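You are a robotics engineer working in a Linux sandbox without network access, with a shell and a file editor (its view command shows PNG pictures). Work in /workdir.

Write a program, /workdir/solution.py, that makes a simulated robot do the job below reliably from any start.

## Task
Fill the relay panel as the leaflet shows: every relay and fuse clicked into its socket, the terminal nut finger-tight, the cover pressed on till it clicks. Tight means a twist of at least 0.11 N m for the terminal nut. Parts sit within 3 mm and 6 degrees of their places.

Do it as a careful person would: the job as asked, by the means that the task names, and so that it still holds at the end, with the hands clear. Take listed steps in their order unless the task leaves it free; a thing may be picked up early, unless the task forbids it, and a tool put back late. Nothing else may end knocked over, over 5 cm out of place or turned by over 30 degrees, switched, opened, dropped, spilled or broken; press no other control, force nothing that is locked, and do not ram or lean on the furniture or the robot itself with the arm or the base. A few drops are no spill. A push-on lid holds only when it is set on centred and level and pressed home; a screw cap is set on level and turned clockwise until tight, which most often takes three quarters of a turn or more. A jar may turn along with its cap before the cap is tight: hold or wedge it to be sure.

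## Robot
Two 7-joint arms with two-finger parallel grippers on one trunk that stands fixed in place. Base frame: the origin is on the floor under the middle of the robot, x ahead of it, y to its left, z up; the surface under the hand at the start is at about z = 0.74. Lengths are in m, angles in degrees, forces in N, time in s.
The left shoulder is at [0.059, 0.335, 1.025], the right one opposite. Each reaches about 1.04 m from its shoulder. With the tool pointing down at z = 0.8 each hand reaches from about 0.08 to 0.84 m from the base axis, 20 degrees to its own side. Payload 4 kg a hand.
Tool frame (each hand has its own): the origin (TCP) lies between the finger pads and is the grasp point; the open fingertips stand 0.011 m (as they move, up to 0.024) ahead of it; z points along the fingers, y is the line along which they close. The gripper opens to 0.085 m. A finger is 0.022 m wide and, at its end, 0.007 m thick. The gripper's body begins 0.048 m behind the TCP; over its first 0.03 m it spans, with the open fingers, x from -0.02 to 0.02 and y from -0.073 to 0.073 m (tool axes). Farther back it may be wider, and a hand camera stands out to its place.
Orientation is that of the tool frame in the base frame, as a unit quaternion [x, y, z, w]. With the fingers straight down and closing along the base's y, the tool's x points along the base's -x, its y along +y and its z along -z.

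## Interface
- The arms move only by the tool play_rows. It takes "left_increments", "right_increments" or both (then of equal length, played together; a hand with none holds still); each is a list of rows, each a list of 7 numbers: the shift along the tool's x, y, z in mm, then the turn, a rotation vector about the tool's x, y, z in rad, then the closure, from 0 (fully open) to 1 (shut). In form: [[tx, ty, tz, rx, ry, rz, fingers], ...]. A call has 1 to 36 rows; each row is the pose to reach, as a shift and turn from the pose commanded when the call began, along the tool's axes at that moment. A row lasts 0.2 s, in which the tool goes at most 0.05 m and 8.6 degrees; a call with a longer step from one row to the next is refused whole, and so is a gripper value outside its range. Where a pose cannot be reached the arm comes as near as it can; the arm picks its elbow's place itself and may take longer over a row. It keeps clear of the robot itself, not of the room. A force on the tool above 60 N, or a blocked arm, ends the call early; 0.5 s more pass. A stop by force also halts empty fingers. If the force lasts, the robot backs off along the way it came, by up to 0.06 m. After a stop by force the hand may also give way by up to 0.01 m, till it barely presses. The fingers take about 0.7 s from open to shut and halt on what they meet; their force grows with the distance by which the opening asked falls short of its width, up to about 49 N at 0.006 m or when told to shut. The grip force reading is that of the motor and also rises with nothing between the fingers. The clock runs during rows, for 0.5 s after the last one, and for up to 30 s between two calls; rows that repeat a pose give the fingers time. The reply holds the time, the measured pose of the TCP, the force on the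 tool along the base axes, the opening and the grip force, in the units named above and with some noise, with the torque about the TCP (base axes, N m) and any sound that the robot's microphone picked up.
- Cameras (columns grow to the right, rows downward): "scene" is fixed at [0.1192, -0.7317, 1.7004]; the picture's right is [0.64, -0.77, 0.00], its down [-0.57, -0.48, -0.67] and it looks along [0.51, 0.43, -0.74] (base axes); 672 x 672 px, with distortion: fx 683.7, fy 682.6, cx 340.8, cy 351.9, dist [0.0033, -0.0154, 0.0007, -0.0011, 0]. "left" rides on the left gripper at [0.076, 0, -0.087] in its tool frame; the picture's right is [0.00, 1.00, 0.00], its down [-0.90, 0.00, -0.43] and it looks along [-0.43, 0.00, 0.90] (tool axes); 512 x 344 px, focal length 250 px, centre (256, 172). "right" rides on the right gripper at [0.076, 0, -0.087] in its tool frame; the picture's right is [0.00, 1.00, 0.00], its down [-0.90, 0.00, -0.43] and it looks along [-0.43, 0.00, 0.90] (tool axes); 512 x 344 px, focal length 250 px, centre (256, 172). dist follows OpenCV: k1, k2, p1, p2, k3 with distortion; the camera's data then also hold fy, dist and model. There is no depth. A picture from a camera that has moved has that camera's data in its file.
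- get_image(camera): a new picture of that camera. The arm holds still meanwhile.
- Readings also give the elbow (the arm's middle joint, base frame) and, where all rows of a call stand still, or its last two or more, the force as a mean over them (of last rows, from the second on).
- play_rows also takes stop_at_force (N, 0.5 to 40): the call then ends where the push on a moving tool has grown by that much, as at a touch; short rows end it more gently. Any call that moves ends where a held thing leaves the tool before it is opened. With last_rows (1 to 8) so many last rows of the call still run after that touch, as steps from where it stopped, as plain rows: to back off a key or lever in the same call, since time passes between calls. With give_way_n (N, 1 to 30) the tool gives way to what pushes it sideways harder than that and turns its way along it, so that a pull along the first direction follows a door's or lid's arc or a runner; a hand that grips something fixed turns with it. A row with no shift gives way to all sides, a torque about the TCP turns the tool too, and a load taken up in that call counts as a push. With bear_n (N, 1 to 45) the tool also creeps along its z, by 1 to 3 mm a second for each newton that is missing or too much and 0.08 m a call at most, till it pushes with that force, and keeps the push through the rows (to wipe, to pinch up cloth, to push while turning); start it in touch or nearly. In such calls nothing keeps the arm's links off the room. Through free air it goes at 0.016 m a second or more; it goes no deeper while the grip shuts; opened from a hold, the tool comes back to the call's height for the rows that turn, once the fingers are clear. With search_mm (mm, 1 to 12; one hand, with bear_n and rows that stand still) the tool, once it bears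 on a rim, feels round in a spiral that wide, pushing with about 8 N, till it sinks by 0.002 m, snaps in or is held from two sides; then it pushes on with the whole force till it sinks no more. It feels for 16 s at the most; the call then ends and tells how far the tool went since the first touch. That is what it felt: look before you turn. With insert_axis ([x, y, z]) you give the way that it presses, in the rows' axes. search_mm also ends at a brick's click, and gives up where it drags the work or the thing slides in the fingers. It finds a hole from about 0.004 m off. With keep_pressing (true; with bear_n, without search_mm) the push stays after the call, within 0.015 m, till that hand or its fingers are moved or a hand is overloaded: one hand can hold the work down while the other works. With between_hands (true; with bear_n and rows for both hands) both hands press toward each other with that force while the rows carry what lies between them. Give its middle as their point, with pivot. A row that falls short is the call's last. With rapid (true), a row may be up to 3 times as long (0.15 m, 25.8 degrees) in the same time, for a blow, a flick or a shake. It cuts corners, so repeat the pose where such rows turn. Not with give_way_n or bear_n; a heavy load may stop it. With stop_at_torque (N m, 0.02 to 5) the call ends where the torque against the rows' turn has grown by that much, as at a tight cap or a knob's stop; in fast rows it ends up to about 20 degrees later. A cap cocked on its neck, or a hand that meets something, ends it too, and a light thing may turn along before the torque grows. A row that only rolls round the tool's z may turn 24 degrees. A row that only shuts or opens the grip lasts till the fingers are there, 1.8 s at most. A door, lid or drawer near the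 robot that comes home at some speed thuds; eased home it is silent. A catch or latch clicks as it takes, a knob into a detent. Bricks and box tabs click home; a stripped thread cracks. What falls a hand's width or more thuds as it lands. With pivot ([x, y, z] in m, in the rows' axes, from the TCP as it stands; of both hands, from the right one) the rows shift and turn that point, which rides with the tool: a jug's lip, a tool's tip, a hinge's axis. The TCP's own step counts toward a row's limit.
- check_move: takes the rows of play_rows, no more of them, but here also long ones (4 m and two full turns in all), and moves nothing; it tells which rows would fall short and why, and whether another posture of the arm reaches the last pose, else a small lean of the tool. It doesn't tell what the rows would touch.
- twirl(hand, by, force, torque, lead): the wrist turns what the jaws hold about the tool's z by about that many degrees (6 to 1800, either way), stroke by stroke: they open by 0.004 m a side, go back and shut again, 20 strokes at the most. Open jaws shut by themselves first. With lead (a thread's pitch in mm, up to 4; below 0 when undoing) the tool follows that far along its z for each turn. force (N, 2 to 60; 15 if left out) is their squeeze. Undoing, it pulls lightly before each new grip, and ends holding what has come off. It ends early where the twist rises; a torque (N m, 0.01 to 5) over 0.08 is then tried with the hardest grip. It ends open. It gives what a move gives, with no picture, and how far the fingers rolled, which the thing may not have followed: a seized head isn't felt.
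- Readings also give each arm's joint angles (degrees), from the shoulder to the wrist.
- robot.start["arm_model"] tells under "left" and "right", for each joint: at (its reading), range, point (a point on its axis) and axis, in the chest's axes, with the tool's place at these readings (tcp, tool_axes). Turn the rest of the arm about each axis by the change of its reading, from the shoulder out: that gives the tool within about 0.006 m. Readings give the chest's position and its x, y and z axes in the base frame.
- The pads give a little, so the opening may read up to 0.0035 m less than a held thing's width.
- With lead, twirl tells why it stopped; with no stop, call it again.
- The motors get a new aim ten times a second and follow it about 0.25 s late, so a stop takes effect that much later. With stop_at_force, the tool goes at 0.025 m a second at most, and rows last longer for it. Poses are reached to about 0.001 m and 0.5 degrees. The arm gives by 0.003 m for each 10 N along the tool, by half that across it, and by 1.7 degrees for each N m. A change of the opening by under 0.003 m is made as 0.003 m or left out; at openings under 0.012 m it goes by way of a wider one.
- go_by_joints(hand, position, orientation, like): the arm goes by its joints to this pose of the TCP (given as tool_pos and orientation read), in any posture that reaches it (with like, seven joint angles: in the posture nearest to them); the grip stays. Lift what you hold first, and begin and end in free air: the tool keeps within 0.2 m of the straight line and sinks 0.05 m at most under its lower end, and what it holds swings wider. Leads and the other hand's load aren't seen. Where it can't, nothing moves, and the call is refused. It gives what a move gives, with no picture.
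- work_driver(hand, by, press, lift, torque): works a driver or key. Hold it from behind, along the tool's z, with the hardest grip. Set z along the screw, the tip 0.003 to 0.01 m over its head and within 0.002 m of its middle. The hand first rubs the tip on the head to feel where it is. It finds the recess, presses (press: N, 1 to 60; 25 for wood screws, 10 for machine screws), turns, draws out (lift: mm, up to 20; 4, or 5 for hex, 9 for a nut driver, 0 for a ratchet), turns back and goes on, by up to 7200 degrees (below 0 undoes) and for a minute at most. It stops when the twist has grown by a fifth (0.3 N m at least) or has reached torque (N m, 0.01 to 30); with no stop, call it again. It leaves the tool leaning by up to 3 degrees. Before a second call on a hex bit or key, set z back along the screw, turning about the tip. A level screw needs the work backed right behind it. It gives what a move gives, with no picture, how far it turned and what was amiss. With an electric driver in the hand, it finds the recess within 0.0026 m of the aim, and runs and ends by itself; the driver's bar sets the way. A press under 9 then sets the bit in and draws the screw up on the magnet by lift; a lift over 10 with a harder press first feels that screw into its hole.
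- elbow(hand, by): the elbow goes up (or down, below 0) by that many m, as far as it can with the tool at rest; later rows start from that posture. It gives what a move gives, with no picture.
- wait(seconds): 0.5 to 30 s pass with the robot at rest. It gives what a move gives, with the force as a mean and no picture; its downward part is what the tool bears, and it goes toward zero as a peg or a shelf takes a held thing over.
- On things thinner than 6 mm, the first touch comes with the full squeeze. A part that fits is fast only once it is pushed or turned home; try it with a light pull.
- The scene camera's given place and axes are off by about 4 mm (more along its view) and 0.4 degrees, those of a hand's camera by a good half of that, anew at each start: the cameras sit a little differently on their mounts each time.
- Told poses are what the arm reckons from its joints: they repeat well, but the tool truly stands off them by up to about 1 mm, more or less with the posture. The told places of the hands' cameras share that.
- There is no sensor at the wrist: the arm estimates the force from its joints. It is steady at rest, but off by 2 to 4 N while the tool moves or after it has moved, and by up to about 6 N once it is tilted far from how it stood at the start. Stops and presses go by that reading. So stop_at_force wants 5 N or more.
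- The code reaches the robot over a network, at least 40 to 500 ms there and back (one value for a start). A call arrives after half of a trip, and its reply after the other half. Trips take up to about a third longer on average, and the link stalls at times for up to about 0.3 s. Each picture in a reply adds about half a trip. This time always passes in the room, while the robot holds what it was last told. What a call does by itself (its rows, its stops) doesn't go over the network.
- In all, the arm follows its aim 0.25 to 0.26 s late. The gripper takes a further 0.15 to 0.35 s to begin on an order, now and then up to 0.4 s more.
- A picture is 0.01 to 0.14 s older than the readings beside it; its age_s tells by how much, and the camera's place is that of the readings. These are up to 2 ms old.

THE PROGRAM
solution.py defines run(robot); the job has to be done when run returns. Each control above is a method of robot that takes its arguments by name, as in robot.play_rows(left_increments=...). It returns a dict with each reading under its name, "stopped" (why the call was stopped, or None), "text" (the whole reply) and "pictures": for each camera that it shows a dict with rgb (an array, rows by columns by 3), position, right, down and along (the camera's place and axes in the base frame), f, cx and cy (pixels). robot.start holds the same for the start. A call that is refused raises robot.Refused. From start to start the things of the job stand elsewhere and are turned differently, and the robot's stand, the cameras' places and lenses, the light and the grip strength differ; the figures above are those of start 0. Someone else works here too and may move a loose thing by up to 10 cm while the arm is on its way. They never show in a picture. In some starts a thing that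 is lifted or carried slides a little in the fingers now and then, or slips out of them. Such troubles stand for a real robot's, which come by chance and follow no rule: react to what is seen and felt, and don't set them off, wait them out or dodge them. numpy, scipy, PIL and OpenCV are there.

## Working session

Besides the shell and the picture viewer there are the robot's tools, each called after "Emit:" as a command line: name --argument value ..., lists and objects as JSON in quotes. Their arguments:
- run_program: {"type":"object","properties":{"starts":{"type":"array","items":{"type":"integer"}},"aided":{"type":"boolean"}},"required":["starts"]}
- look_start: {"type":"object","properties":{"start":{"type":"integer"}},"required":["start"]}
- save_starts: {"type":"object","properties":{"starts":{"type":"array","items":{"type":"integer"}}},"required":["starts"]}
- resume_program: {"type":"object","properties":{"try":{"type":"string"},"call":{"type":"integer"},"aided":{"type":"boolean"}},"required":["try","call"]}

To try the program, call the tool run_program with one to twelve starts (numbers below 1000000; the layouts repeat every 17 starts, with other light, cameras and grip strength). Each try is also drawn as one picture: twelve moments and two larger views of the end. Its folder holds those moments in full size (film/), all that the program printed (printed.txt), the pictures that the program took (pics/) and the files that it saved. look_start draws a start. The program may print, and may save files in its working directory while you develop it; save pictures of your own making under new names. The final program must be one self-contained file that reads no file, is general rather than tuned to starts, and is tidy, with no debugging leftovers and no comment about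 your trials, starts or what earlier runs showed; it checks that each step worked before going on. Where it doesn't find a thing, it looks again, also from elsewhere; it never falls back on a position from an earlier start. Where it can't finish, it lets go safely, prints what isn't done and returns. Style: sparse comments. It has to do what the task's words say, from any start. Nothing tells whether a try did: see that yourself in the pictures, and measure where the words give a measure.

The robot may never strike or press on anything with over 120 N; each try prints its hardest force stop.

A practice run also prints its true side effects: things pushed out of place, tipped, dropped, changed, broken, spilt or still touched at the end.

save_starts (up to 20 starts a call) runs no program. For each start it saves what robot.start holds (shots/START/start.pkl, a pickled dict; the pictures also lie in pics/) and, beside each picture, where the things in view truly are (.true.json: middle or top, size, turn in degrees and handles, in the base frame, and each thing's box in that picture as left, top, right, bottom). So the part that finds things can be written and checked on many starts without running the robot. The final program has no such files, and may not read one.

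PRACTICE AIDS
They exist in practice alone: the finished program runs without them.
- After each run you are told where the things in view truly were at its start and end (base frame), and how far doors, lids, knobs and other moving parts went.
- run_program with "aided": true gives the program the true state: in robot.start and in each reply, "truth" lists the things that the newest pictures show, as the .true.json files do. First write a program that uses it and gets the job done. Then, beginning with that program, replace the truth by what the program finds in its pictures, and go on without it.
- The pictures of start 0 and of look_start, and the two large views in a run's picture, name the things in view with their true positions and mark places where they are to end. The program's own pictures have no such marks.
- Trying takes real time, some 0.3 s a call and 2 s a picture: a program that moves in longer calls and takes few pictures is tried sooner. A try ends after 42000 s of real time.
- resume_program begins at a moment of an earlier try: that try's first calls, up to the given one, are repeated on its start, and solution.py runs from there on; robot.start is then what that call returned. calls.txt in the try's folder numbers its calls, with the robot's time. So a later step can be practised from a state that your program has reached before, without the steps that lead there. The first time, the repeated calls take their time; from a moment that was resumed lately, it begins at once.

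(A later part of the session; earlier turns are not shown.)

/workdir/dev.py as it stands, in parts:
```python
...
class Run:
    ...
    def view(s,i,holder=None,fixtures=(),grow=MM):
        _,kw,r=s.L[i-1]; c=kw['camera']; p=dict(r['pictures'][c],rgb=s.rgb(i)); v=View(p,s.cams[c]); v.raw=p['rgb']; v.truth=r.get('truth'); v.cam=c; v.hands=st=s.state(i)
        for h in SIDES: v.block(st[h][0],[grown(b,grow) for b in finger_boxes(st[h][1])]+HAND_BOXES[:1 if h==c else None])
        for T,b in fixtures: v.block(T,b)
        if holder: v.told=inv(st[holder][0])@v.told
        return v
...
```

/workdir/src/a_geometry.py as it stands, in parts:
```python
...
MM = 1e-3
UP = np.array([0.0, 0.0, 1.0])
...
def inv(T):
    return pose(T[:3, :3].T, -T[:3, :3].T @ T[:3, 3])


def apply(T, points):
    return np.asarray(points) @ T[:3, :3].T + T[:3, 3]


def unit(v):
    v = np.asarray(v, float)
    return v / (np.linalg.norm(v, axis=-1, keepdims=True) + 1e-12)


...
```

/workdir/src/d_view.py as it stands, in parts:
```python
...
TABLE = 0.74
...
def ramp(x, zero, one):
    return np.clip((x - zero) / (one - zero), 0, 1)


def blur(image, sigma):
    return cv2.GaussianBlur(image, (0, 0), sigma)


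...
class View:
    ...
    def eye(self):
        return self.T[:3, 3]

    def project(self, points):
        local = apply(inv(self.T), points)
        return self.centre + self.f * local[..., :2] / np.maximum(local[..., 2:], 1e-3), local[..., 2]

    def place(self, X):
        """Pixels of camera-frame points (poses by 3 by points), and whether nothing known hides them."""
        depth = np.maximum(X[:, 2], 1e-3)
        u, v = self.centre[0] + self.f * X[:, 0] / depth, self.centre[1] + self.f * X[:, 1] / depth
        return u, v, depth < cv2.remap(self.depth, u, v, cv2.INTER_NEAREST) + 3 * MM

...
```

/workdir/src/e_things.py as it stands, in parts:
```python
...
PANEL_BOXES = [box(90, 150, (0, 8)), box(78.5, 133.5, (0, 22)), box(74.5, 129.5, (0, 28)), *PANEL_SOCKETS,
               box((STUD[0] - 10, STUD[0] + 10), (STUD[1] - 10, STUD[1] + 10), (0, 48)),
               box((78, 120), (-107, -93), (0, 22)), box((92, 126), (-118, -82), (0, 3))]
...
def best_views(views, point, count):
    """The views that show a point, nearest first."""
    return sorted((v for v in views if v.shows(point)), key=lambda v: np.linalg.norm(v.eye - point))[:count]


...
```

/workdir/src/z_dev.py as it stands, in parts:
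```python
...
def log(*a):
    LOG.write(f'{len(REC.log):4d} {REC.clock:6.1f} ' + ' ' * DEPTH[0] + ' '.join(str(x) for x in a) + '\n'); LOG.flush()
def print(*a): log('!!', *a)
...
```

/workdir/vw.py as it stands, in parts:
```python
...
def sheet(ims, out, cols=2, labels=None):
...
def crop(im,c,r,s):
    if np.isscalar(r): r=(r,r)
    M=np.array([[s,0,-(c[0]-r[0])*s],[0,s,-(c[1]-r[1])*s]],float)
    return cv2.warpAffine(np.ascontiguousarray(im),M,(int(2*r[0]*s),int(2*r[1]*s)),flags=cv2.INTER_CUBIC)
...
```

```bash
cd /workdir && cat src/z_dev.py dev.py exp_drop.py build.py rep.sh ed.py vw.py
```

```text
# ======== development tracing
import pickle, time, traceback, builtins
LIMIT = None
DROP = 0
class Stop(BaseException): pass
class Recorder:
    def __init__(s, robot):
        s.r, s.start, s.Refused, s.log, s.truth, s.clock = robot, robot.start, robot.Refused, [], {}, 0.0
        s.last = None
    def __getattr__(s, name):
        def call(**kw):
            try: r = getattr(s.r, name)(**kw)
            except s.Refused as x:
                s.log.append((name, kw, str(x))); log('REFUSED', name, str(x)[:150]); raise
            k = dict(r); k['pictures'] = {c: {a: b for a, b in p.items() if a != 'rgb'} for c, p in (r.get('pictures') or {}).items()}
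            s.log.append((name, kw, k)); s.clock = r.get('clock', s.clock)
            if name == 'twirl' and 'stopped' in r['text']: log('  .', r['text'].splitlines()[-3:])
            if name == 'get_image': s.last = r.get('truth')
            heard = [l for l in r['text'].splitlines() if l.startswith('heard')]
            why = (r.get('stopped') or '')
            if (why and 'as much as was asked' not in why and 'it sank' not in why) or heard: log('  .', name, '' if 'it sank' in why else why[:110], *heard)
            return r
        return call
REC = None; LOG = None; DEPTH = [0]
def log(*a):
    LOG.write(f'{len(REC.log):4d} {REC.clock:6.1f} ' + ' ' * DEPTH[0] + ' '.join(str(x) for x in a) + '\n'); LOG.flush()
def print(*a): log('!!', *a)
def versus(part, T=None):
    T = part.T if T is None else T
    c = apply(T, [0, 0, {RELAY: .007, FUSE: .0055, NUT: .0095, COVER: .0385}[part.kind]])
    ts = [t for t in REC.last or [] if part.kind.name in t['name'] and (part.kind in (NUT, COVER) or part.colour in t['name'])]
    out = f'{part.name} at {np.round(c, 3)} q{part.quality:.2f} tilt{angle(T[:3, 2], UP):.0f}'
    if ts:
        t = min(ts, key=lambda t: np.linalg.norm(c - t['centre'])); out += f" err {np.round((c - t['centre']) * 1e3, 1)} t{t.get('tilt')}"
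    return out
def traced(cls, name, before=None, after=None):
    f = getattr(cls, name)
    def g(self, *a, **k):
        if before: log(name, before(self, *a, **k))
        DEPTH[0] += 1
        try: r = f(self, *a, **k)
        finally: DEPTH[0] -= 1
        if after and (text := after(self, r, *a, **k)): log(name, '->', text)
        return r
    setattr(cls, name, g)
def gtext(g, part): return g and f'{g.arm.side} {g.purpose} c{g.cost:.1f} w{g.width * 1e3:.0f} o{g.opening * 1e3:.0f} lean{angle((part.T @ g.F)[:3, 2], -UP):.0f}' + ('' if g.pull is None else f' pull{np.round(g.pull * 1e3)}')
CASES = []
def fields(p): return p.kind.name, p.colour, p.T.copy()
def trace():
    shoot, develop, measure, update = Rig.shoot, Worker.develop, Worker.measure_load, Bench.update
    def shoot2(s, arm):
        r = shoot(s, arm); r[0]['index'] = len(REC.log); return r
    def develop2(s, arm, shot):
        v = develop(s, arm, shot); v.index = shot[0]['index']; return v
    def measure2(s, arm, views, *a, **k):
        c = dict(tag='load', spread=a[0], views=[v.index for v in views], side=arm.side, before=fields(arm.load), span=arm.span); CASES.append(c)
        r = measure(s, arm, views, *a, **k); c['after'] = fields(arm.load); return r
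    def update2(s, views, around):
        c = dict(tag='update', views=[v.index for v in views], around=around, before=[fields(p) for p in s.loose], fixtures=s.fixtures()); CASES.append(c)
        r = update(s, views, around); c['after'] = [fields(p) for p in s.loose]; return r
    Rig.shoot, Worker.develop, Worker.measure_load, Bench.update = shoot2, develop2, measure2, update2
    Worker.note = lambda s, **k: log('note', *(f'{a}={np.round(b, 4)}' for a, b in k.items()))
    traced(Worker, 'survey', lambda s: '', lambda s, r: f'missing {[(k.name, c) for k, c in s.bench.missing().elements()]}')
    traced(Worker, 'search_near', lambda s, p: np.round(p, 3), lambda s, r, p: f'missing {[(k.name, c) for k, c in s.bench.missing().elements()]}')
    traced(Worker, 'measure_load', None, lambda s, r, arm, *a, **k: versus(arm.load, arm.T @ arm.load.T) + f' in hand {np.round(arm.load.at * 1e3, 1)} {angle(arm.load.T[:3, 2], -UP):.1f}')
    traced(Job, 'plan', None, lambda s, g, part, seat: f'{versus(part)} {gtext(g, part)}')
    traced(Job, 'pick', lambda s, p, g, seat: p.name)
    traced(Job, 'close_on', None, lambda s, r, arm, *a, **k: f'{arm.width * 1e3:.1f} F{arm.force}')
    for n in ('hand_over', 'lay_down', 'examine', 'insert', 'screw_on', 'press_on'): traced(Job, n, lambda s, arm, *a: arm.side)
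    def lined(s, T, arm, place):
        CASES.append(dict(tag='hover', views=[max(i + 1 for i, e in enumerate(REC.log) if e[0] == 'get_image')], side=arm.side, before=fields(arm.load), span=arm.span, fixtures=s.bench.fixtures(), place=place))
        s.T_seat = T; return f'correction {np.round((T[:3, 3] - arm.aim[:3, 3] + [0, 0, .05]) * 1e3, 1)}'
    traced(Job, 'line_up', None, lined)
    traced(Rig, 'feel', None, lambda s, r, arm, T, *a: r > .0012 and a[-1:] != (40,) and f'short {r * 1e3:.1f} {np.round((arm.T[:3, 3] - T[:3, 3]) * 1e3, 1)}')
    for n in ('wiggle_in', 'shove'): traced(Rig, n, None, lambda s, r, arm, *a, **k: f'off {np.round((arm.T[:3, 3] - JOB.T_seat[:3, 3]) * 1e3, 1)} F{arm.force}')
    traced(Job, 'fetch_cover', lambda s, seat: s.bench.cover and versus(s.bench.cover), lambda s, r, seat: s.bench.cover and versus(s.bench.cover))
    def fit0(s, kind, colour, *a):
        if LIMIT is not None and len(s.bench.seated) >= LIMIT: raise Stop()
        return f'==== {colour} {kind.name}'
    traced(Job, 'fit', fit0)
    fc = fit_cover
    def fit_cover2(views, start):
        r = fc(views, start); CASES.append(dict(tag='cover', views=[v.index for v in views], start=start, after=fields(r), fixtures=JOB.bench.fixtures())); return r
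    globals()['fit_cover'] = fit_cover2
    press = Job.press_on; left = [DROP]
    def press2(s, arm, place):
        if not left[0]: return press(s, arm, place)
        left[0] -= 1; rng = np.random.default_rng(int(abs(s.rig.robot.start['right_tool_pos'][0]) * 1e4) + left[0] + len(REC.log))
        T = shift(z=.065) @ seating(arm, inv(arm.load.T), arm.span, s.bench.panel @ place, s.bench.solids()); A = raised(arm.aim, T[2, 3])
        f = rng.uniform(.25, 1); v = untwist(inv(A) @ T); log('TEST DROP at', round(f, 2))
        s.go(arm, A @ twist(v * max(0, f - .15))); P = between(arm.aim, A @ twist(v * f), .02)
        s.rig.play(arm, P + P[-1:] * 2, [1.0] * max(0, len(P) - 2) + [closure_for(.019)] * min(len(P) + 2, 4)); s.rig.grip(arm, 0)
        raise Trouble('test drop left it in the fingers')
    Job.press_on = press2
JOB = None
def final_look():
    arm = JOB.rig.arms[1]; JOB.travel(arm, downward(JOB.bench.panel[:3, 3] + (-.08, 0, .33), 0)); JOB.look(arm)
    log('END', JOB.bench.panel[:2, 3].round(4), [(t['centre'], t['yaw'], t['tilt']) for t in REC.last or [] if 'cover' in t['name'] or 'nut' in t['name']])
def run(robot, path='log.txt'):
    global REC, LOG, JOB
    REC, LOG, t0 = Recorder(robot), open(path, 'w'), time.time()
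    trace(); JOB = Job(REC)
    try: JOB.work(); final_look()
    except Stop: pass
    except Exception: log(traceback.format_exc()); builtins.print(traceback.format_exc()[-400:])
    finally:
        if path == 'log.txt': pickle.dump((robot.start, REC.log), open('record.pkl', 'wb'))
        pickle.dump(dict(cases=CASES, cams={a.side: a.camera and vars(a.camera) for a in JOB.rig.arms}, panel=JOB.bench.panel), open(path.replace('log.txt', 'cases.pkl'), 'wb'))
    builtins.print(f'seated {len(JOB.bench.seated)} clock {REC.clock:.0f} real {time.time() - t0:.0f} cpu {time.process_time():.0f}')
import glob, pickle, time, sys
from vw import sheet, crop, load
exec(''.join(open(f).read() for f in sorted(glob.glob('/workdir/src/[a-y]_*.py'))))
np.set_printoptions(suppress=True,linewidth=200,precision=3); cv2.setNumThreads(1)
def mkviews(S,grey=None):
    if grey is None: grey={c:Camera(table_colour([p for p in S if p['cam']==c])) for c in SIDES}
    V=[]
    for p in S:
        v=View(p,grey[p['cam']]); v.raw=p['rgb']; v.cam=p['cam']
        for side in SIDES:
            v.block(p['T'][side],[grown(b,MM) for b in finger_boxes(p['width'][side])]+(HAND_BOXES[:1] if side==p['cam'] else HAND_BOXES))
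        V.append(v)
    return V
def truths(S):
    out={}
    for p in S:
        for t in p['truth'] or []:
            out[(t['name'],*np.round(t['centre'][:2],2))]=t
    o=[]
    for t in out.values():
        if not any(u['name']==t['name'] and np.linalg.norm(np.subtract(u['centre'],t['centre']))<.006 for u in o): o.append(t)
    return o
def drawshape(v,shape,T,r=None,s=None,col=(0,255,255),im=None):
    P=apply(T,shape.points); eye=apply(inv(T),v.eye)[None]
    vis=((eye@shape.one.T>(shape.one*shape.points).sum(1))|(eye@shape.two.T>(shape.two*shape.points).sum(1)))[0]
    vis[shape.wire]=~hidden(shape.points[shape.wire],eye,shape.core)[0]
    c,d=v.project(apply(T,shape.middle))
    if r is None: c,r,s=np.array([256,172.]),np.array([256,172]),s or 1
    else: r=r*v.f/d; s=s/(2*r)
    if im is None: im=crop(v.raw,c,r,s*1.0001)
    for p,a,l in zip(P[vis],shape.along[vis]@T[:3,:3].T,shape.length[vis]):
        U,d=v.project(np.array([p-a*l*.25,p+a*l*.25]))
        if d.min()<.02: continue
        U=np.clip((U-c+r)*s*16,-1e6,1e6).astype(int)
        cv2.line(im,tuple(U[0]),tuple(U[1]),col,1,cv2.LINE_AA,4)
    return im
def tname(t): return ('red',NUT) if 'nut' in t['name'] else (t['name'].split()[0],RELAY if 'relay' in t['name'] else FUSE)
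def tparts(S): return [t for t in truths(S) if not any(k in t['name'] for k in('cover','leaf','holder'))]
def tcentre(p): return apply(p.T,[0,0,{RELAY:.007,FUSE:.0055,NUT:.0095,COVER:.0385}[p.kind]])

KIND={k.name:k for k in (RELAY,FUSE,NUT,COVER)}
def mkpart(f): return Part(KIND[f[0]],f[1],f[2].copy())
class Run:
    def __init__(s,name):
        s.d='/workdir/runs/'+name; s.start,s.L=load(s.d+'/record.pkl'); c=load(s.d+'/cases.pkl'); s.cases=c['cases']; s.panel=c['panel']
        s.cams={k:Camera(**v) for k,v in c['cams'].items()}
    def state(s,i):
        r=next(e[2] for e in s.L[i-1::-1] if e[0]!='get_image' and not isinstance(e[2],str))
        return {h:(pose(Rotation.from_quat(r[h+'_orientation']).as_matrix(),r[h+'_tool_pos']),r[h+'_gripper_width']) for h in SIDES}
    def rgb(s,i):
        P=sorted(glob.glob(s.d+'/pics/*.png'),key=lambda f:int(f.split('/')[-1].split('_')[0]))[3:]
        return cv2.imread(P[sum(e[0]=='get_image' for e in s.L[:i])-1])[...,::-1].copy()
    def view(s,i,holder=None,fixtures=(),grow=MM):
        _,kw,r=s.L[i-1]; c=kw['camera']; p=dict(r['pictures'][c],rgb=s.rgb(i)); v=View(p,s.cams[c]); v.raw=p['rgb']; v.truth=r.get('truth'); v.cam=c; v.hands=st=s.state(i)
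        for h in SIDES: v.block(st[h][0],[grown(b,grow) for b in finger_boxes(st[h][1])]+HAND_BOXES[:1 if h==c else None])
        for T,b in fixtures: v.block(T,b)
        if holder: v.told=inv(st[holder][0])@v.told
        return v
def truth_of(views,part,T):
    c=tcentre(replace(part,T=T))
    ts=[t for v in views for t in v.truth or [] if part.kind.name in t['name'] and (part.kind in (NUT,COVER) or part.colour in t['name'])]
    t=min(ts[::-1],key=lambda t:np.linalg.norm(c-t['centre'])) if ts else None
    return t
def mkbench(R,c,key='after'):
    b=Bench(); b.panel=R.panel; b.fixtures=lambda but=None:list(c['fixtures']); b.loose=[mkpart(f) for f in c[key]]; return b
def case_before(R,i,tag='update'): return [c for c in R.cases if c['tag']==tag and c['views'][-1]<=i][-1]
def arms_of(R): return [Arm(R.start,s) for s in SIDES]

def work(s):
    rig, b = s.rig, s.bench
    s.insist(s.survey)
    rng = np.random.default_rng(int(abs(rig.robot.start['right_tool_pos'][0]) * 1e4))
    s.fit(*STEPS[0][2])
    insert = Job.insert
    class Dropped(BaseException): pass
    def drop(s, arm, place):
        part = arm.load
        for _ in range(30):
            at = shift(rng.uniform(-.05, .055), rng.uniform(-.11, .11), .043) @ turn('z', 90 + rng.uniform(-25, 25))
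            T = seating(arm, inv(part.T), arm.span, b.panel @ shift(z=.05) @ at, b.solids())
            if T is not None: break
        s.go(arm, shift(z=rng.uniform(0, .03)) @ T); rig.release(arm, .004); rig.move(arm, shift(z=.04) @ arm.aim)
        point = apply(b.panel @ at, [0, 0, 0]); point[2] = TABLE
        a = min(rig.arms, key=lambda a: np.linalg.norm(a.shoulder - point)); V = []
        for yaw in (0, -90 * a.sign):
            V += s.look_around(a, downward(point + 0.17 * UP, yaw), point, OPEN, count=3, scale=1.5)
        ts = [t for t in REC.last if part.colour in t['name'] and 'relay' in t['name'] and 'cover' not in t['name']]
        t = min(ts, key=lambda t: np.linalg.norm(t['centre'] - point), default=None); W = []
        if t:
            with suppress(Trouble):
                c = np.array(t['centre']); W = s.look_around(a, downward(c + .09 * UP, rng.uniform(-60, 60)), c, .044)
        CASES.append(dict(tag='drop', views=[v.index for v in V], near=[v.index for v in W], colour=part.colour, fixtures=b.fixtures(), truth=t))
        log('DROPPED', t and (t['name'], t['centre'], t['tilt']))
        raise Dropped()
    Job.insert = drop
    cred = Bench.credible; Bench.credible = lambda s, p: cred(s, p) and not s.over_panel(p.at)
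    for k in (1, 0, 3, 4):
        try: s.fit(*STEPS[0][k])
        except Dropped: pass
    raise Stop()
Job.work = work
import glob,sys,re
final='final' in sys.argv
s=''.join(open(f).read() for f in sorted(glob.glob('/workdir/src/[a-y]_*.py' if final else '/workdir/src/[a-z]_*.py')))
if final: s=''.join(l for l in s.splitlines(True) if not l.rstrip().endswith('# dev'))
for a in sys.argv[1:]:
    if '=' in a:
        k=a.split('=')[0]; s,n=re.subn(rf'(?m)^{k} = .*$',a.replace('=',' = ',1),s); assert n==1
compile(s,'solution.py','exec'); open('/workdir/solution.py','w').write(s); print(len(s.splitlines()),'lines')
for d in runs/$1_start*; do echo "--- $d"; grep -E '!!|survey ->|search_near ->|lay_down|examine|END|rror|pull\[|left the tool' $d/log.txt | grep -v 'survey -> missing \[\]' | sed 's/^ *//; s/ [0-9.]* */ /; s/Setback: //' | cut -c1-${2:-130} | uniq -f1 -c | sed 's/^ *1 //; s/^ *\([0-9]*\) \([0-9]* \)/\1x \2/' | head -${3:-14}; done
def edit(f,*pairs):
    s=open(f'/workdir/src/{f}.py').read()
    for a,b in pairs:
        if isinstance(a,tuple): i=s.index(a[0]); j=s.index(a[1],i) if a[1] else len(s); s=s[:i]+b+s[j:]
        else:
            assert s.count(a)==1,(f,a,s.count(a)); s=s.replace(a,b)
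    open(f'/workdir/src/{f}.py','w').write(s)
import pickle, sys, numpy as np, cv2
def load(p): return pickle.load(open(p,'rb'))
def sheet(ims, out, cols=2, labels=None):
    h=max(i.shape[0] for i in ims); w=max(i.shape[1] for i in ims)
    rows=(len(ims)+cols-1)//cols
    W=np.zeros((rows*h,cols*w,3),np.uint8)
    for k,i in enumerate(ims):
        i=np.ascontiguousarray(i).copy()
        if labels is not None: cv2.putText(i,str(labels[k]),(3,14),0,0.5,(255,255,0),1,cv2.LINE_AA)
        W[(k//cols)*h:(k//cols)*h+i.shape[0],(k%cols)*w:(k%cols)*w+i.shape[1]]=i
    cv2.imwrite(out,W[...,::-1])
def crop(im,c,r,s):
    if np.isscalar(r): r=(r,r)
    M=np.array([[s,0,-(c[0]-r[0])*s],[0,s,-(c[1]-r[1])*s]],float)
    return cv2.warpAffine(np.ascontiguousarray(im),M,(int(2*r[0]*s),int(2*r[1]*s)),flags=cv2.INTER_CUBIC)
def proj(p,X):
    d=np.asarray(X)-p['position']; z=d@p['along']
    return np.stack([p['cx']+p['f']*(d@p['right'])/z,p['cy']+p['f']*(d@p['down'])/z],-1)
def rect(p,x0,x1,y0,y1,z,res):
    xs=np.arange(x1,x0,-res); ys=np.arange(y1,y0,-res)
    X,Y=np.meshgrid(xs,ys,indexing='ij')
    uv=proj(p,np.stack([X,Y,np.full_like(X,z)],-1)).astype(np.float32)
    return cv2.remap(np.ascontiguousarray(p['rgb']),uv[...,0],uv[...,1],cv2.INTER_CUBIC)
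def ray(p,u,v):
    d=p['along']+p['right']*(u-p['cx'])/p['f']+p['down']*(v-p['cy'])/p['f']; return d/np.linalg.norm(d)
def tri(obs):
    A=np.zeros((3,3));b=np.zeros(3)
    for p,u,v in obs:
        d=ray(p,u,v);M=np.eye(3)-np.outer(d,d);A+=M;b+=M@p['position']
    X=np.linalg.solve(A,b)
    return X,[np.round(proj(p,X)-(u,v),1) for p,u,v in obs]
```

```bash
cd /workdir && cat > t.py <<'E'
from dev import *
ims=[];lab=[]
for s in (0,1,2,3,4,5,7,8,10,11,13,14):
    R=Run(f'017_start{s}')
    for k,c in enumerate([c for c in R.cases if c['tag']=='drop']):
        t=c['truth']
        if not t: continue
        p=apply(inv(R.panel),t['centre'])
        if p[2]>0.03 and c['near']:
            print(s,k,t['name'],np.round(p*1e3),t['tilt'],c['colour'],len(c['views']),len(c['near']))
            v=R.view(c['near'][-1]); u,d=v.project(np.array(t['centre'])); r=.045*v.f/d
            im=crop(v.raw,u,r,110/r); im=np.uint8(np.clip((im/255.)**.6*255,0,255))
            ims.append(im); lab.append(f'{s}.{k} {c["colour"]}')
sheet(ims,'o.png',7,lab)
E
OMP_NUM_THREADS=1 python t.py
```

```text
0 0 black panel relay [  9. -14.  53.] 141 black 8 3
0 2 black panel relay [ 10. -16.  52.] 122 black 8 3
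1 0 black panel relay [  7. 102.  54.] 111 black 8 3
1 1 grey panel relay [-31.  85.  53.] 139 grey 8 3
1 2 black panel relay [-30.  44.  49.] 53 black 8 3
1 3 grey panel relay [ 12. -16.  49.] 90 grey 8 3
2 1 grey panel relay [-16. -47.  50.] 7 grey 8 3
2 2 black panel relay [11. 32. 53.] 108 black 8 3
2 3 grey panel relay [-16. -47.  50.] 7 grey 8 3
3 1 grey panel relay [15. 37. 44.] 90 grey 8 3
3 3 grey panel relay [15. 37. 44.] 90 grey 8 3
4 1 grey panel relay [12. 84. 52.] 121 grey 8 3
4 3 grey panel relay [12. 84. 52.] 121 grey 5 3
5 0 black panel relay [ 7. 34. 54.] 114 black 8 3
5 1 grey panel relay [-8. 77. 50.] 0 grey 8 3
5 2 black panel relay [ 7. 34. 54.] 114 black 3 3
5 3 grey panel relay [  51. -115.   44.] 90 grey 8 3
7 0 black panel relay [-31. -24.  53.] 139 black 4 3
7 2 black panel relay [-31. -25.  53.] 138 black 8 3
8 1 grey panel relay [16. -8. 50.] 81 grey 4 3
8 2 black panel relay [ 14. -62.  50.] 77 black 8 3
8 3 grey panel relay [-25. -80.  58.] 148 grey 8 3
10 1 grey panel relay [  38. -112.   44.] 90 grey 5 3
10 2 black panel relay [44. 54. 62.] 0 black 4 3
11 0 black panel relay [10. 31. 53.] 132 black 8 3
11 1 grey panel relay [ 12. -16.  53.] 148 grey 8 3
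11 2 black panel relay [13. 36. 53.] 147 black 8 3
11 3 grey panel relay [-25. -45.  52.] 101 grey 8 3
13 0 black panel relay [ 5. 27. 56.] 118 black 8 3
13 3 grey panel relay [ 12. -58.  48.] 105 grey 8 3
14 0 black panel relay [11. 35. 47.] 60 black 8 3
14 1 grey panel relay [-32. -72.  57.] 90 grey 8 3
14 2 black panel relay [ 12. -25.  50.] 90 black 8 3
14 3 grey panel relay [-24.  77.  53.] 139 grey 8 3
```

View /workdir/o.png

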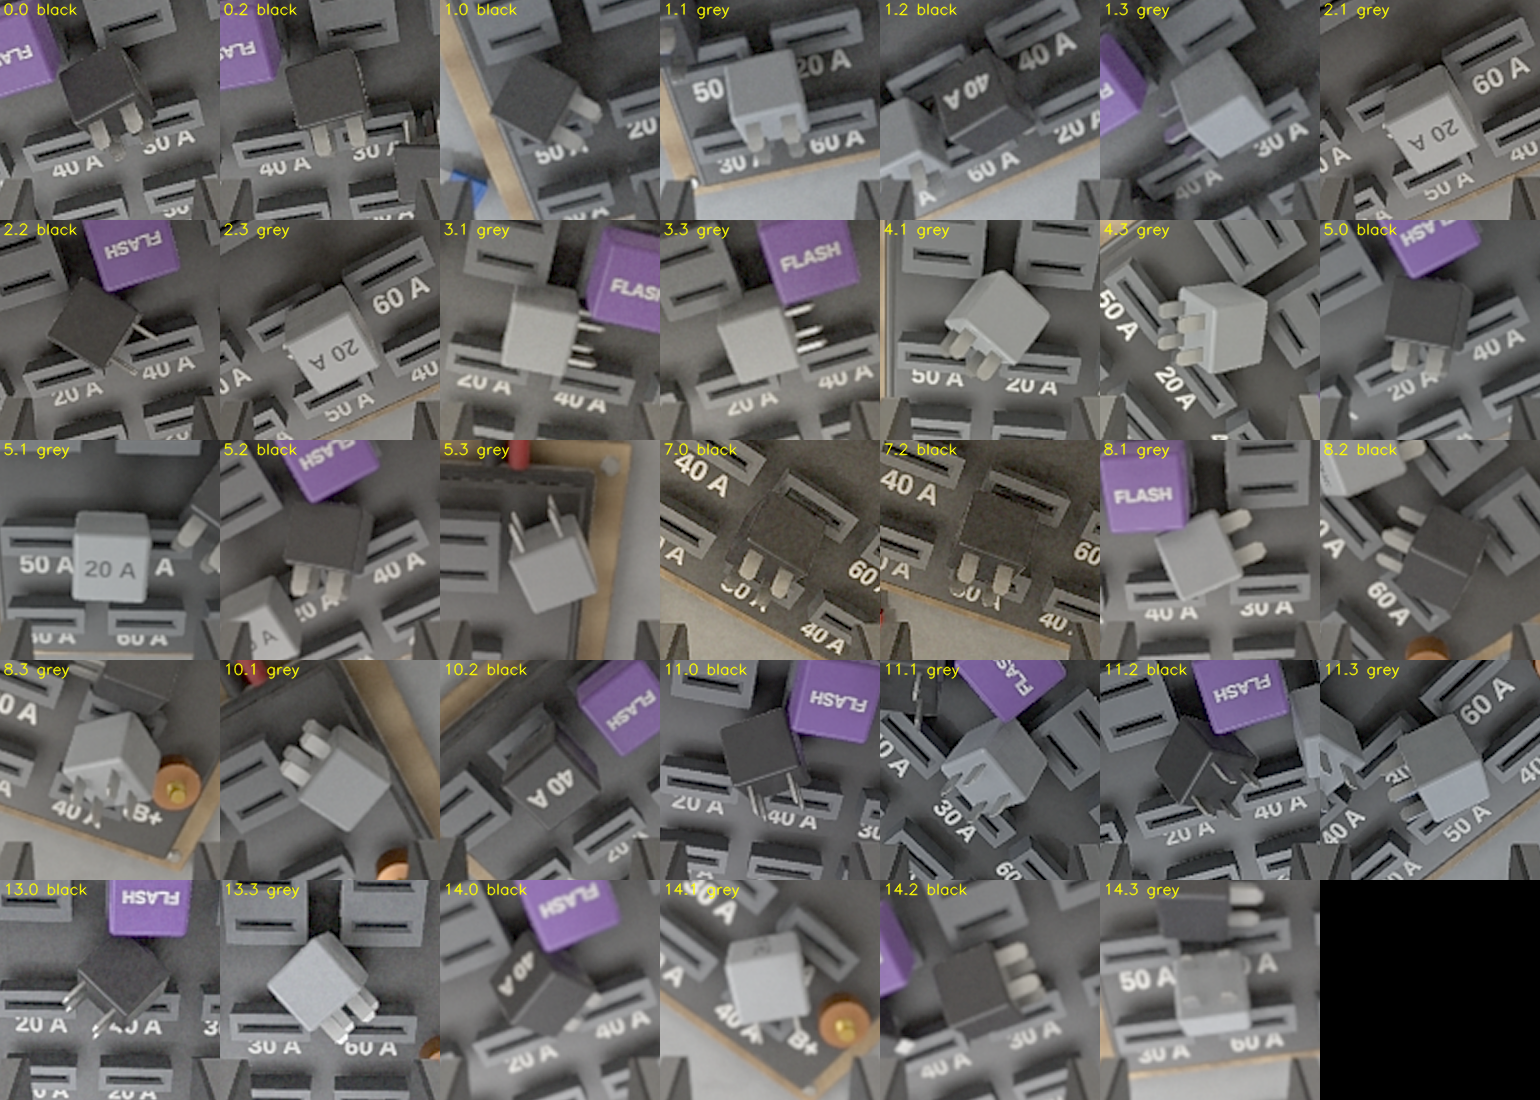

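```bash
cd /workdir && cat > t1.py <<'E'
from dev import *
def refs_of(R,fx):
    idx=[i+1 for i,e in enumerate(R.L[:48]) if e[0]=='get_image'][:22]
    V=[R.view(i,None,fx[:3]) for i in idx]
    return V
def expected(view,refs,panel,n=6):
    v,u=np.indices(view.depth.shape,dtype=np.float32)
    X=np.dstack([(u-view.centre[0])/view.f,(v-view.centre[1])/view.f,np.ones_like(u)])*view.depth[...,None]
    W=apply(view.T,X); L=apply(inv(panel),W)
    on=(np.abs(L[...,:2])<PANEL_BOXES[1][1,:2]).all(2)&(L[...,2]<.049)&(L[...,2]>.02)
    out=[]
    for r in refs:
        Y=np.float32(apply(inv(r.T),W)).transpose(0,2,1)
        a,b,free=r.place(Y)
        val=cv2.remap(r.value,a,b,cv2.INTER_LINEAR)
        w=free*on*np.maximum(0,(unit(r.eye-W)*unit(view.eye-W)).sum(2))**8/np.linalg.norm(r.eye-W,axis=2)**2
        out.append((val*w,w))
    s,w=np.sum(out,0)
    return s/(w+1e-6),on&(w>1e-3)
if __name__=='__main__':
    ims=[]
    for s,k in ((0,0),(1,0),(2,2),(7,0),(10,2),(14,0),(3,1),(13,3)):
        R=Run(f'017_start{s}'); c=[c for c in R.cases if c['tag']=='drop'][k]
        refs=refs_of(R,c['fixtures'])
        for i in (c['views'][1],c['near'][-1]):
            v=R.view(i,None,c['fixtures']); t0=time.time(); e,on=expected(v,refs,R.panel); 
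            u,d=v.project(np.array(c['truth']['centre'])); r=.06*v.f/d
            ratio=np.log((v.value+.02)/(e+.02)); ratio-=np.median(ratio[on]); ratio*=on
            g=lambda x:np.uint8(np.clip(np.dstack([x]*3),0,1)*255)
            ims+=[crop(x,u,r,100/r) for x in (g(v.value*.8),g(e*.8),g(.5+ratio*.6))]
        print(time.time()-t0)
    sheet(ims,'o.png',6)
E
OMP_NUM_THREADS=1 python t1.py
```

```text
0.39967799186706543
0.40054869651794434
0.39005160331726074
0.3955361843109131
0.3884549140930176
0.37602782249450684
0.38080739974975586
0.3710014820098877
```

View /workdir/o.png

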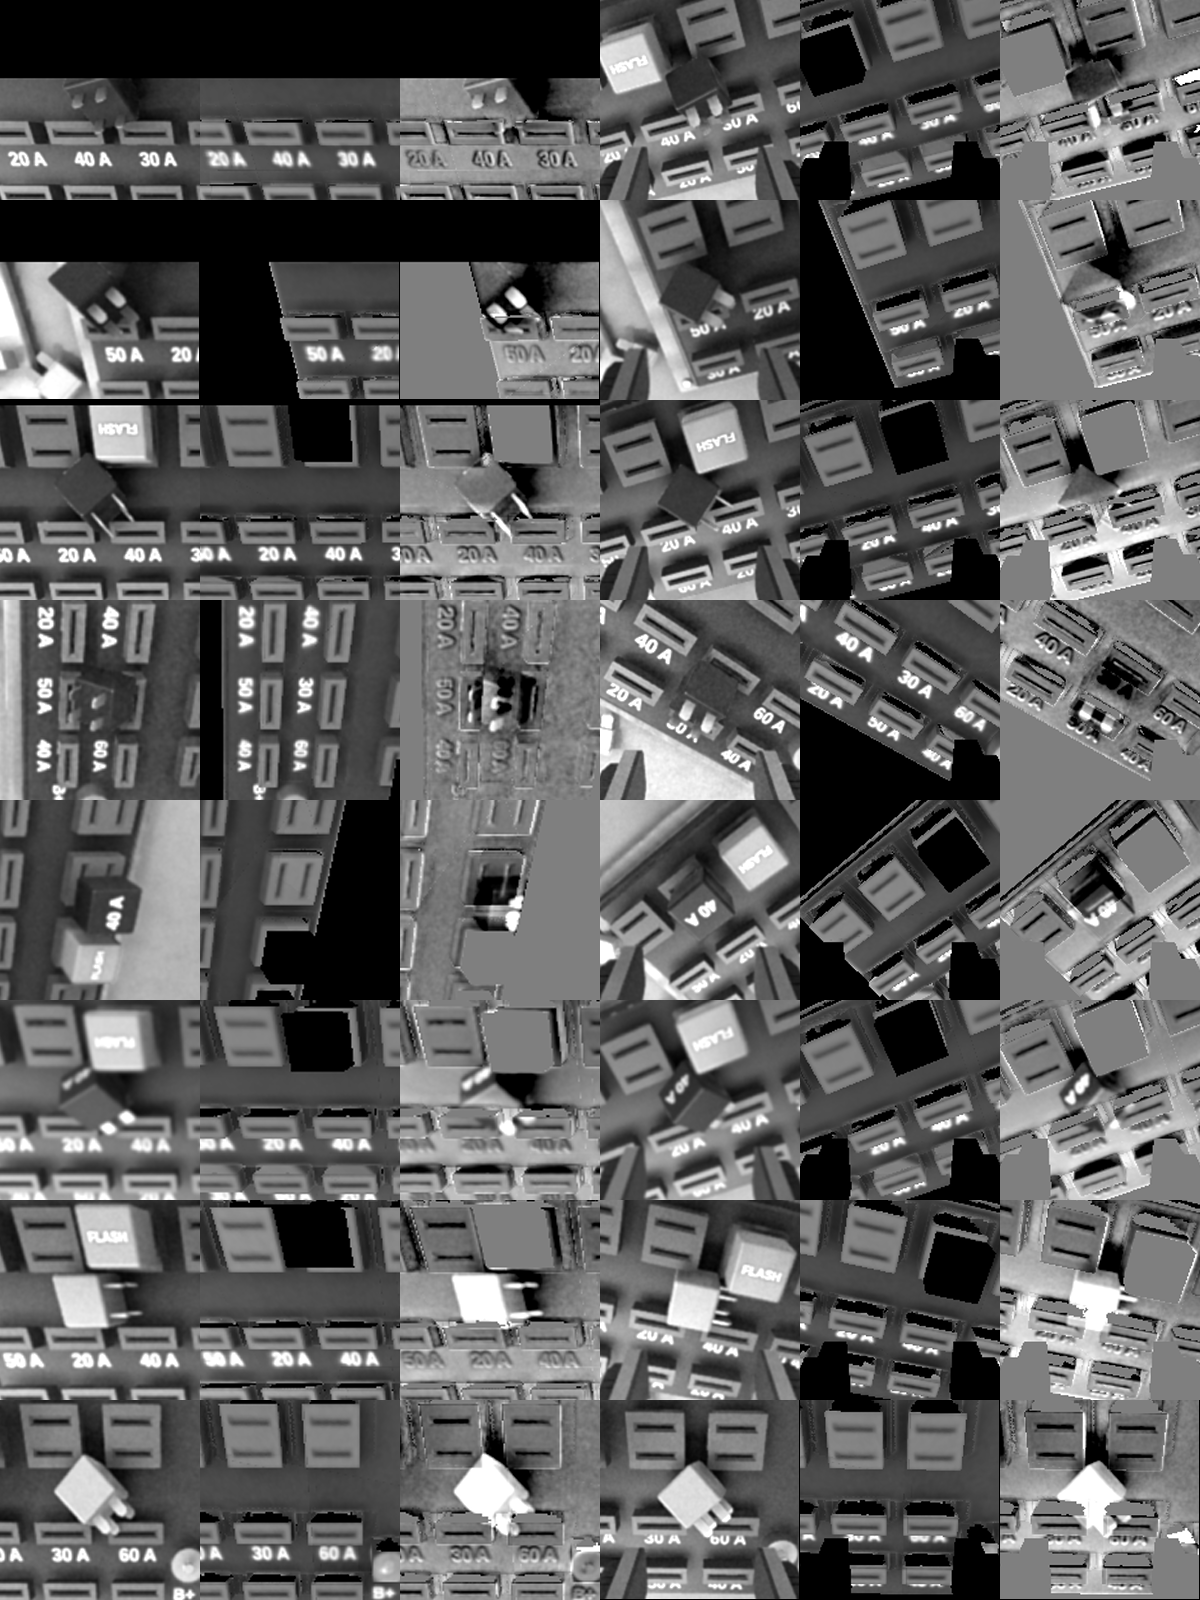

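```bash
cd /workdir && cat > t1.py <<'E'
from dev import *
def refs_of(R,fx):
    idx=[i+1 for i,e in enumerate(R.L[:48]) if e[0]=='get_image'][:22]
    return best_views([R.view(i,None,fx[:3]) for i in idx],R.panel[:3,3]+.04*UP,12)
def expected(view,refs,panel):
    v,u=np.indices(view.depth.shape,dtype=np.float32)
    X=np.dstack([(u-view.centre[0])/view.f,(v-view.centre[1])/view.f,np.ones_like(u)])*view.depth[...,None]
    L=np.float32(apply(inv(panel)@view.T,X))
    on=(np.abs(L[...,:2])<PANEL_BOXES[1][1,:2]).all(2)&(L[...,2]<.044)&(L[...,2]>.02)
    s=w=0
    for r in refs:
        A=np.float32(inv(r.T)@view.T); Y=X@A[:3,:3].T+A[:3,3]
        a,b,free=r.place(Y.transpose(0,2,1))
        k=free*on*max(0,unit(r.eye-panel[:3,3])@unit(view.eye-panel[:3,3]))**4/Y[...,2]**2
        s,w=s+k*cv2.remap(r.value,a,b,cv2.INTER_LINEAR),w+k
    return np.float32(s/(w+1e-6)),on&(w>1e-3)
def disc(n): return cv2.getStructuringElement(cv2.MORPH_ELLIPSE,(n,n))
def novelty(v,e,on,panel):
    mm=v.f/max(.08,v.eye[2]-TABLE-.03)*MM
    n=2*round(1.0*mm)+3; big=2*round(7*mm)+1
    e=np.where(on,e,v.value)
    floor=lambda x: blur(cv2.morphologyEx(x,cv2.MORPH_OPEN,disc(big)),2)
    gain=np.median(v.value[on]/e[on]) if on.any() else 1
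    e=e*gain
    inner=cv2.erode(np.uint8(on),disc(3))
    new=ramp(v.value/(cv2.dilate(e,disc(n))+.01),1.2,1.5)*inner
    gone=ramp(e/(cv2.dilate(v.value,disc(n))+.01),1.25,1.55)*inner
    return new,gone
if __name__=='__main__':
    ims=[]
    for s,k in ((0,0),(1,0),(2,2),(7,0),(10,2),(14,0),(3,1),(13,3)):
        R=Run(f'017_start{s}'); c=[c for c in R.cases if c['tag']=='drop'][k]
        refs=refs_of(R,c['fixtures'])
        for i in (c['views'][0],c['views'][3],c['views'][6%len(c['views'])],c['near'][-1]):
            v=R.view(i,None,c['fixtures']); t0=time.time(); e,on=expected(v,refs,R.panel); new,gone=novelty(v,e,on,R.panel)
            im=np.dstack([v.value*.5]*3); im[...,0]+=new; im[...,2]+=gone; im[...,1]+=.4*gone
            ims.append(cv2.resize(np.uint8(np.clip(im,0,1)*255),None,fx=.7,fy=.7,interpolation=cv2.INTER_AREA))
        print(time.time()-t0)
    sheet(ims,'o.png',4)
E
OMP_NUM_THREADS=1 python t1.py
```

```text
0.023983240127563477
0.026228904724121094
0.02831864356994629
0.03006434440612793
0.030347108840942383
0.02797985076904297
0.025614261627197266
0.029717445373535156
```

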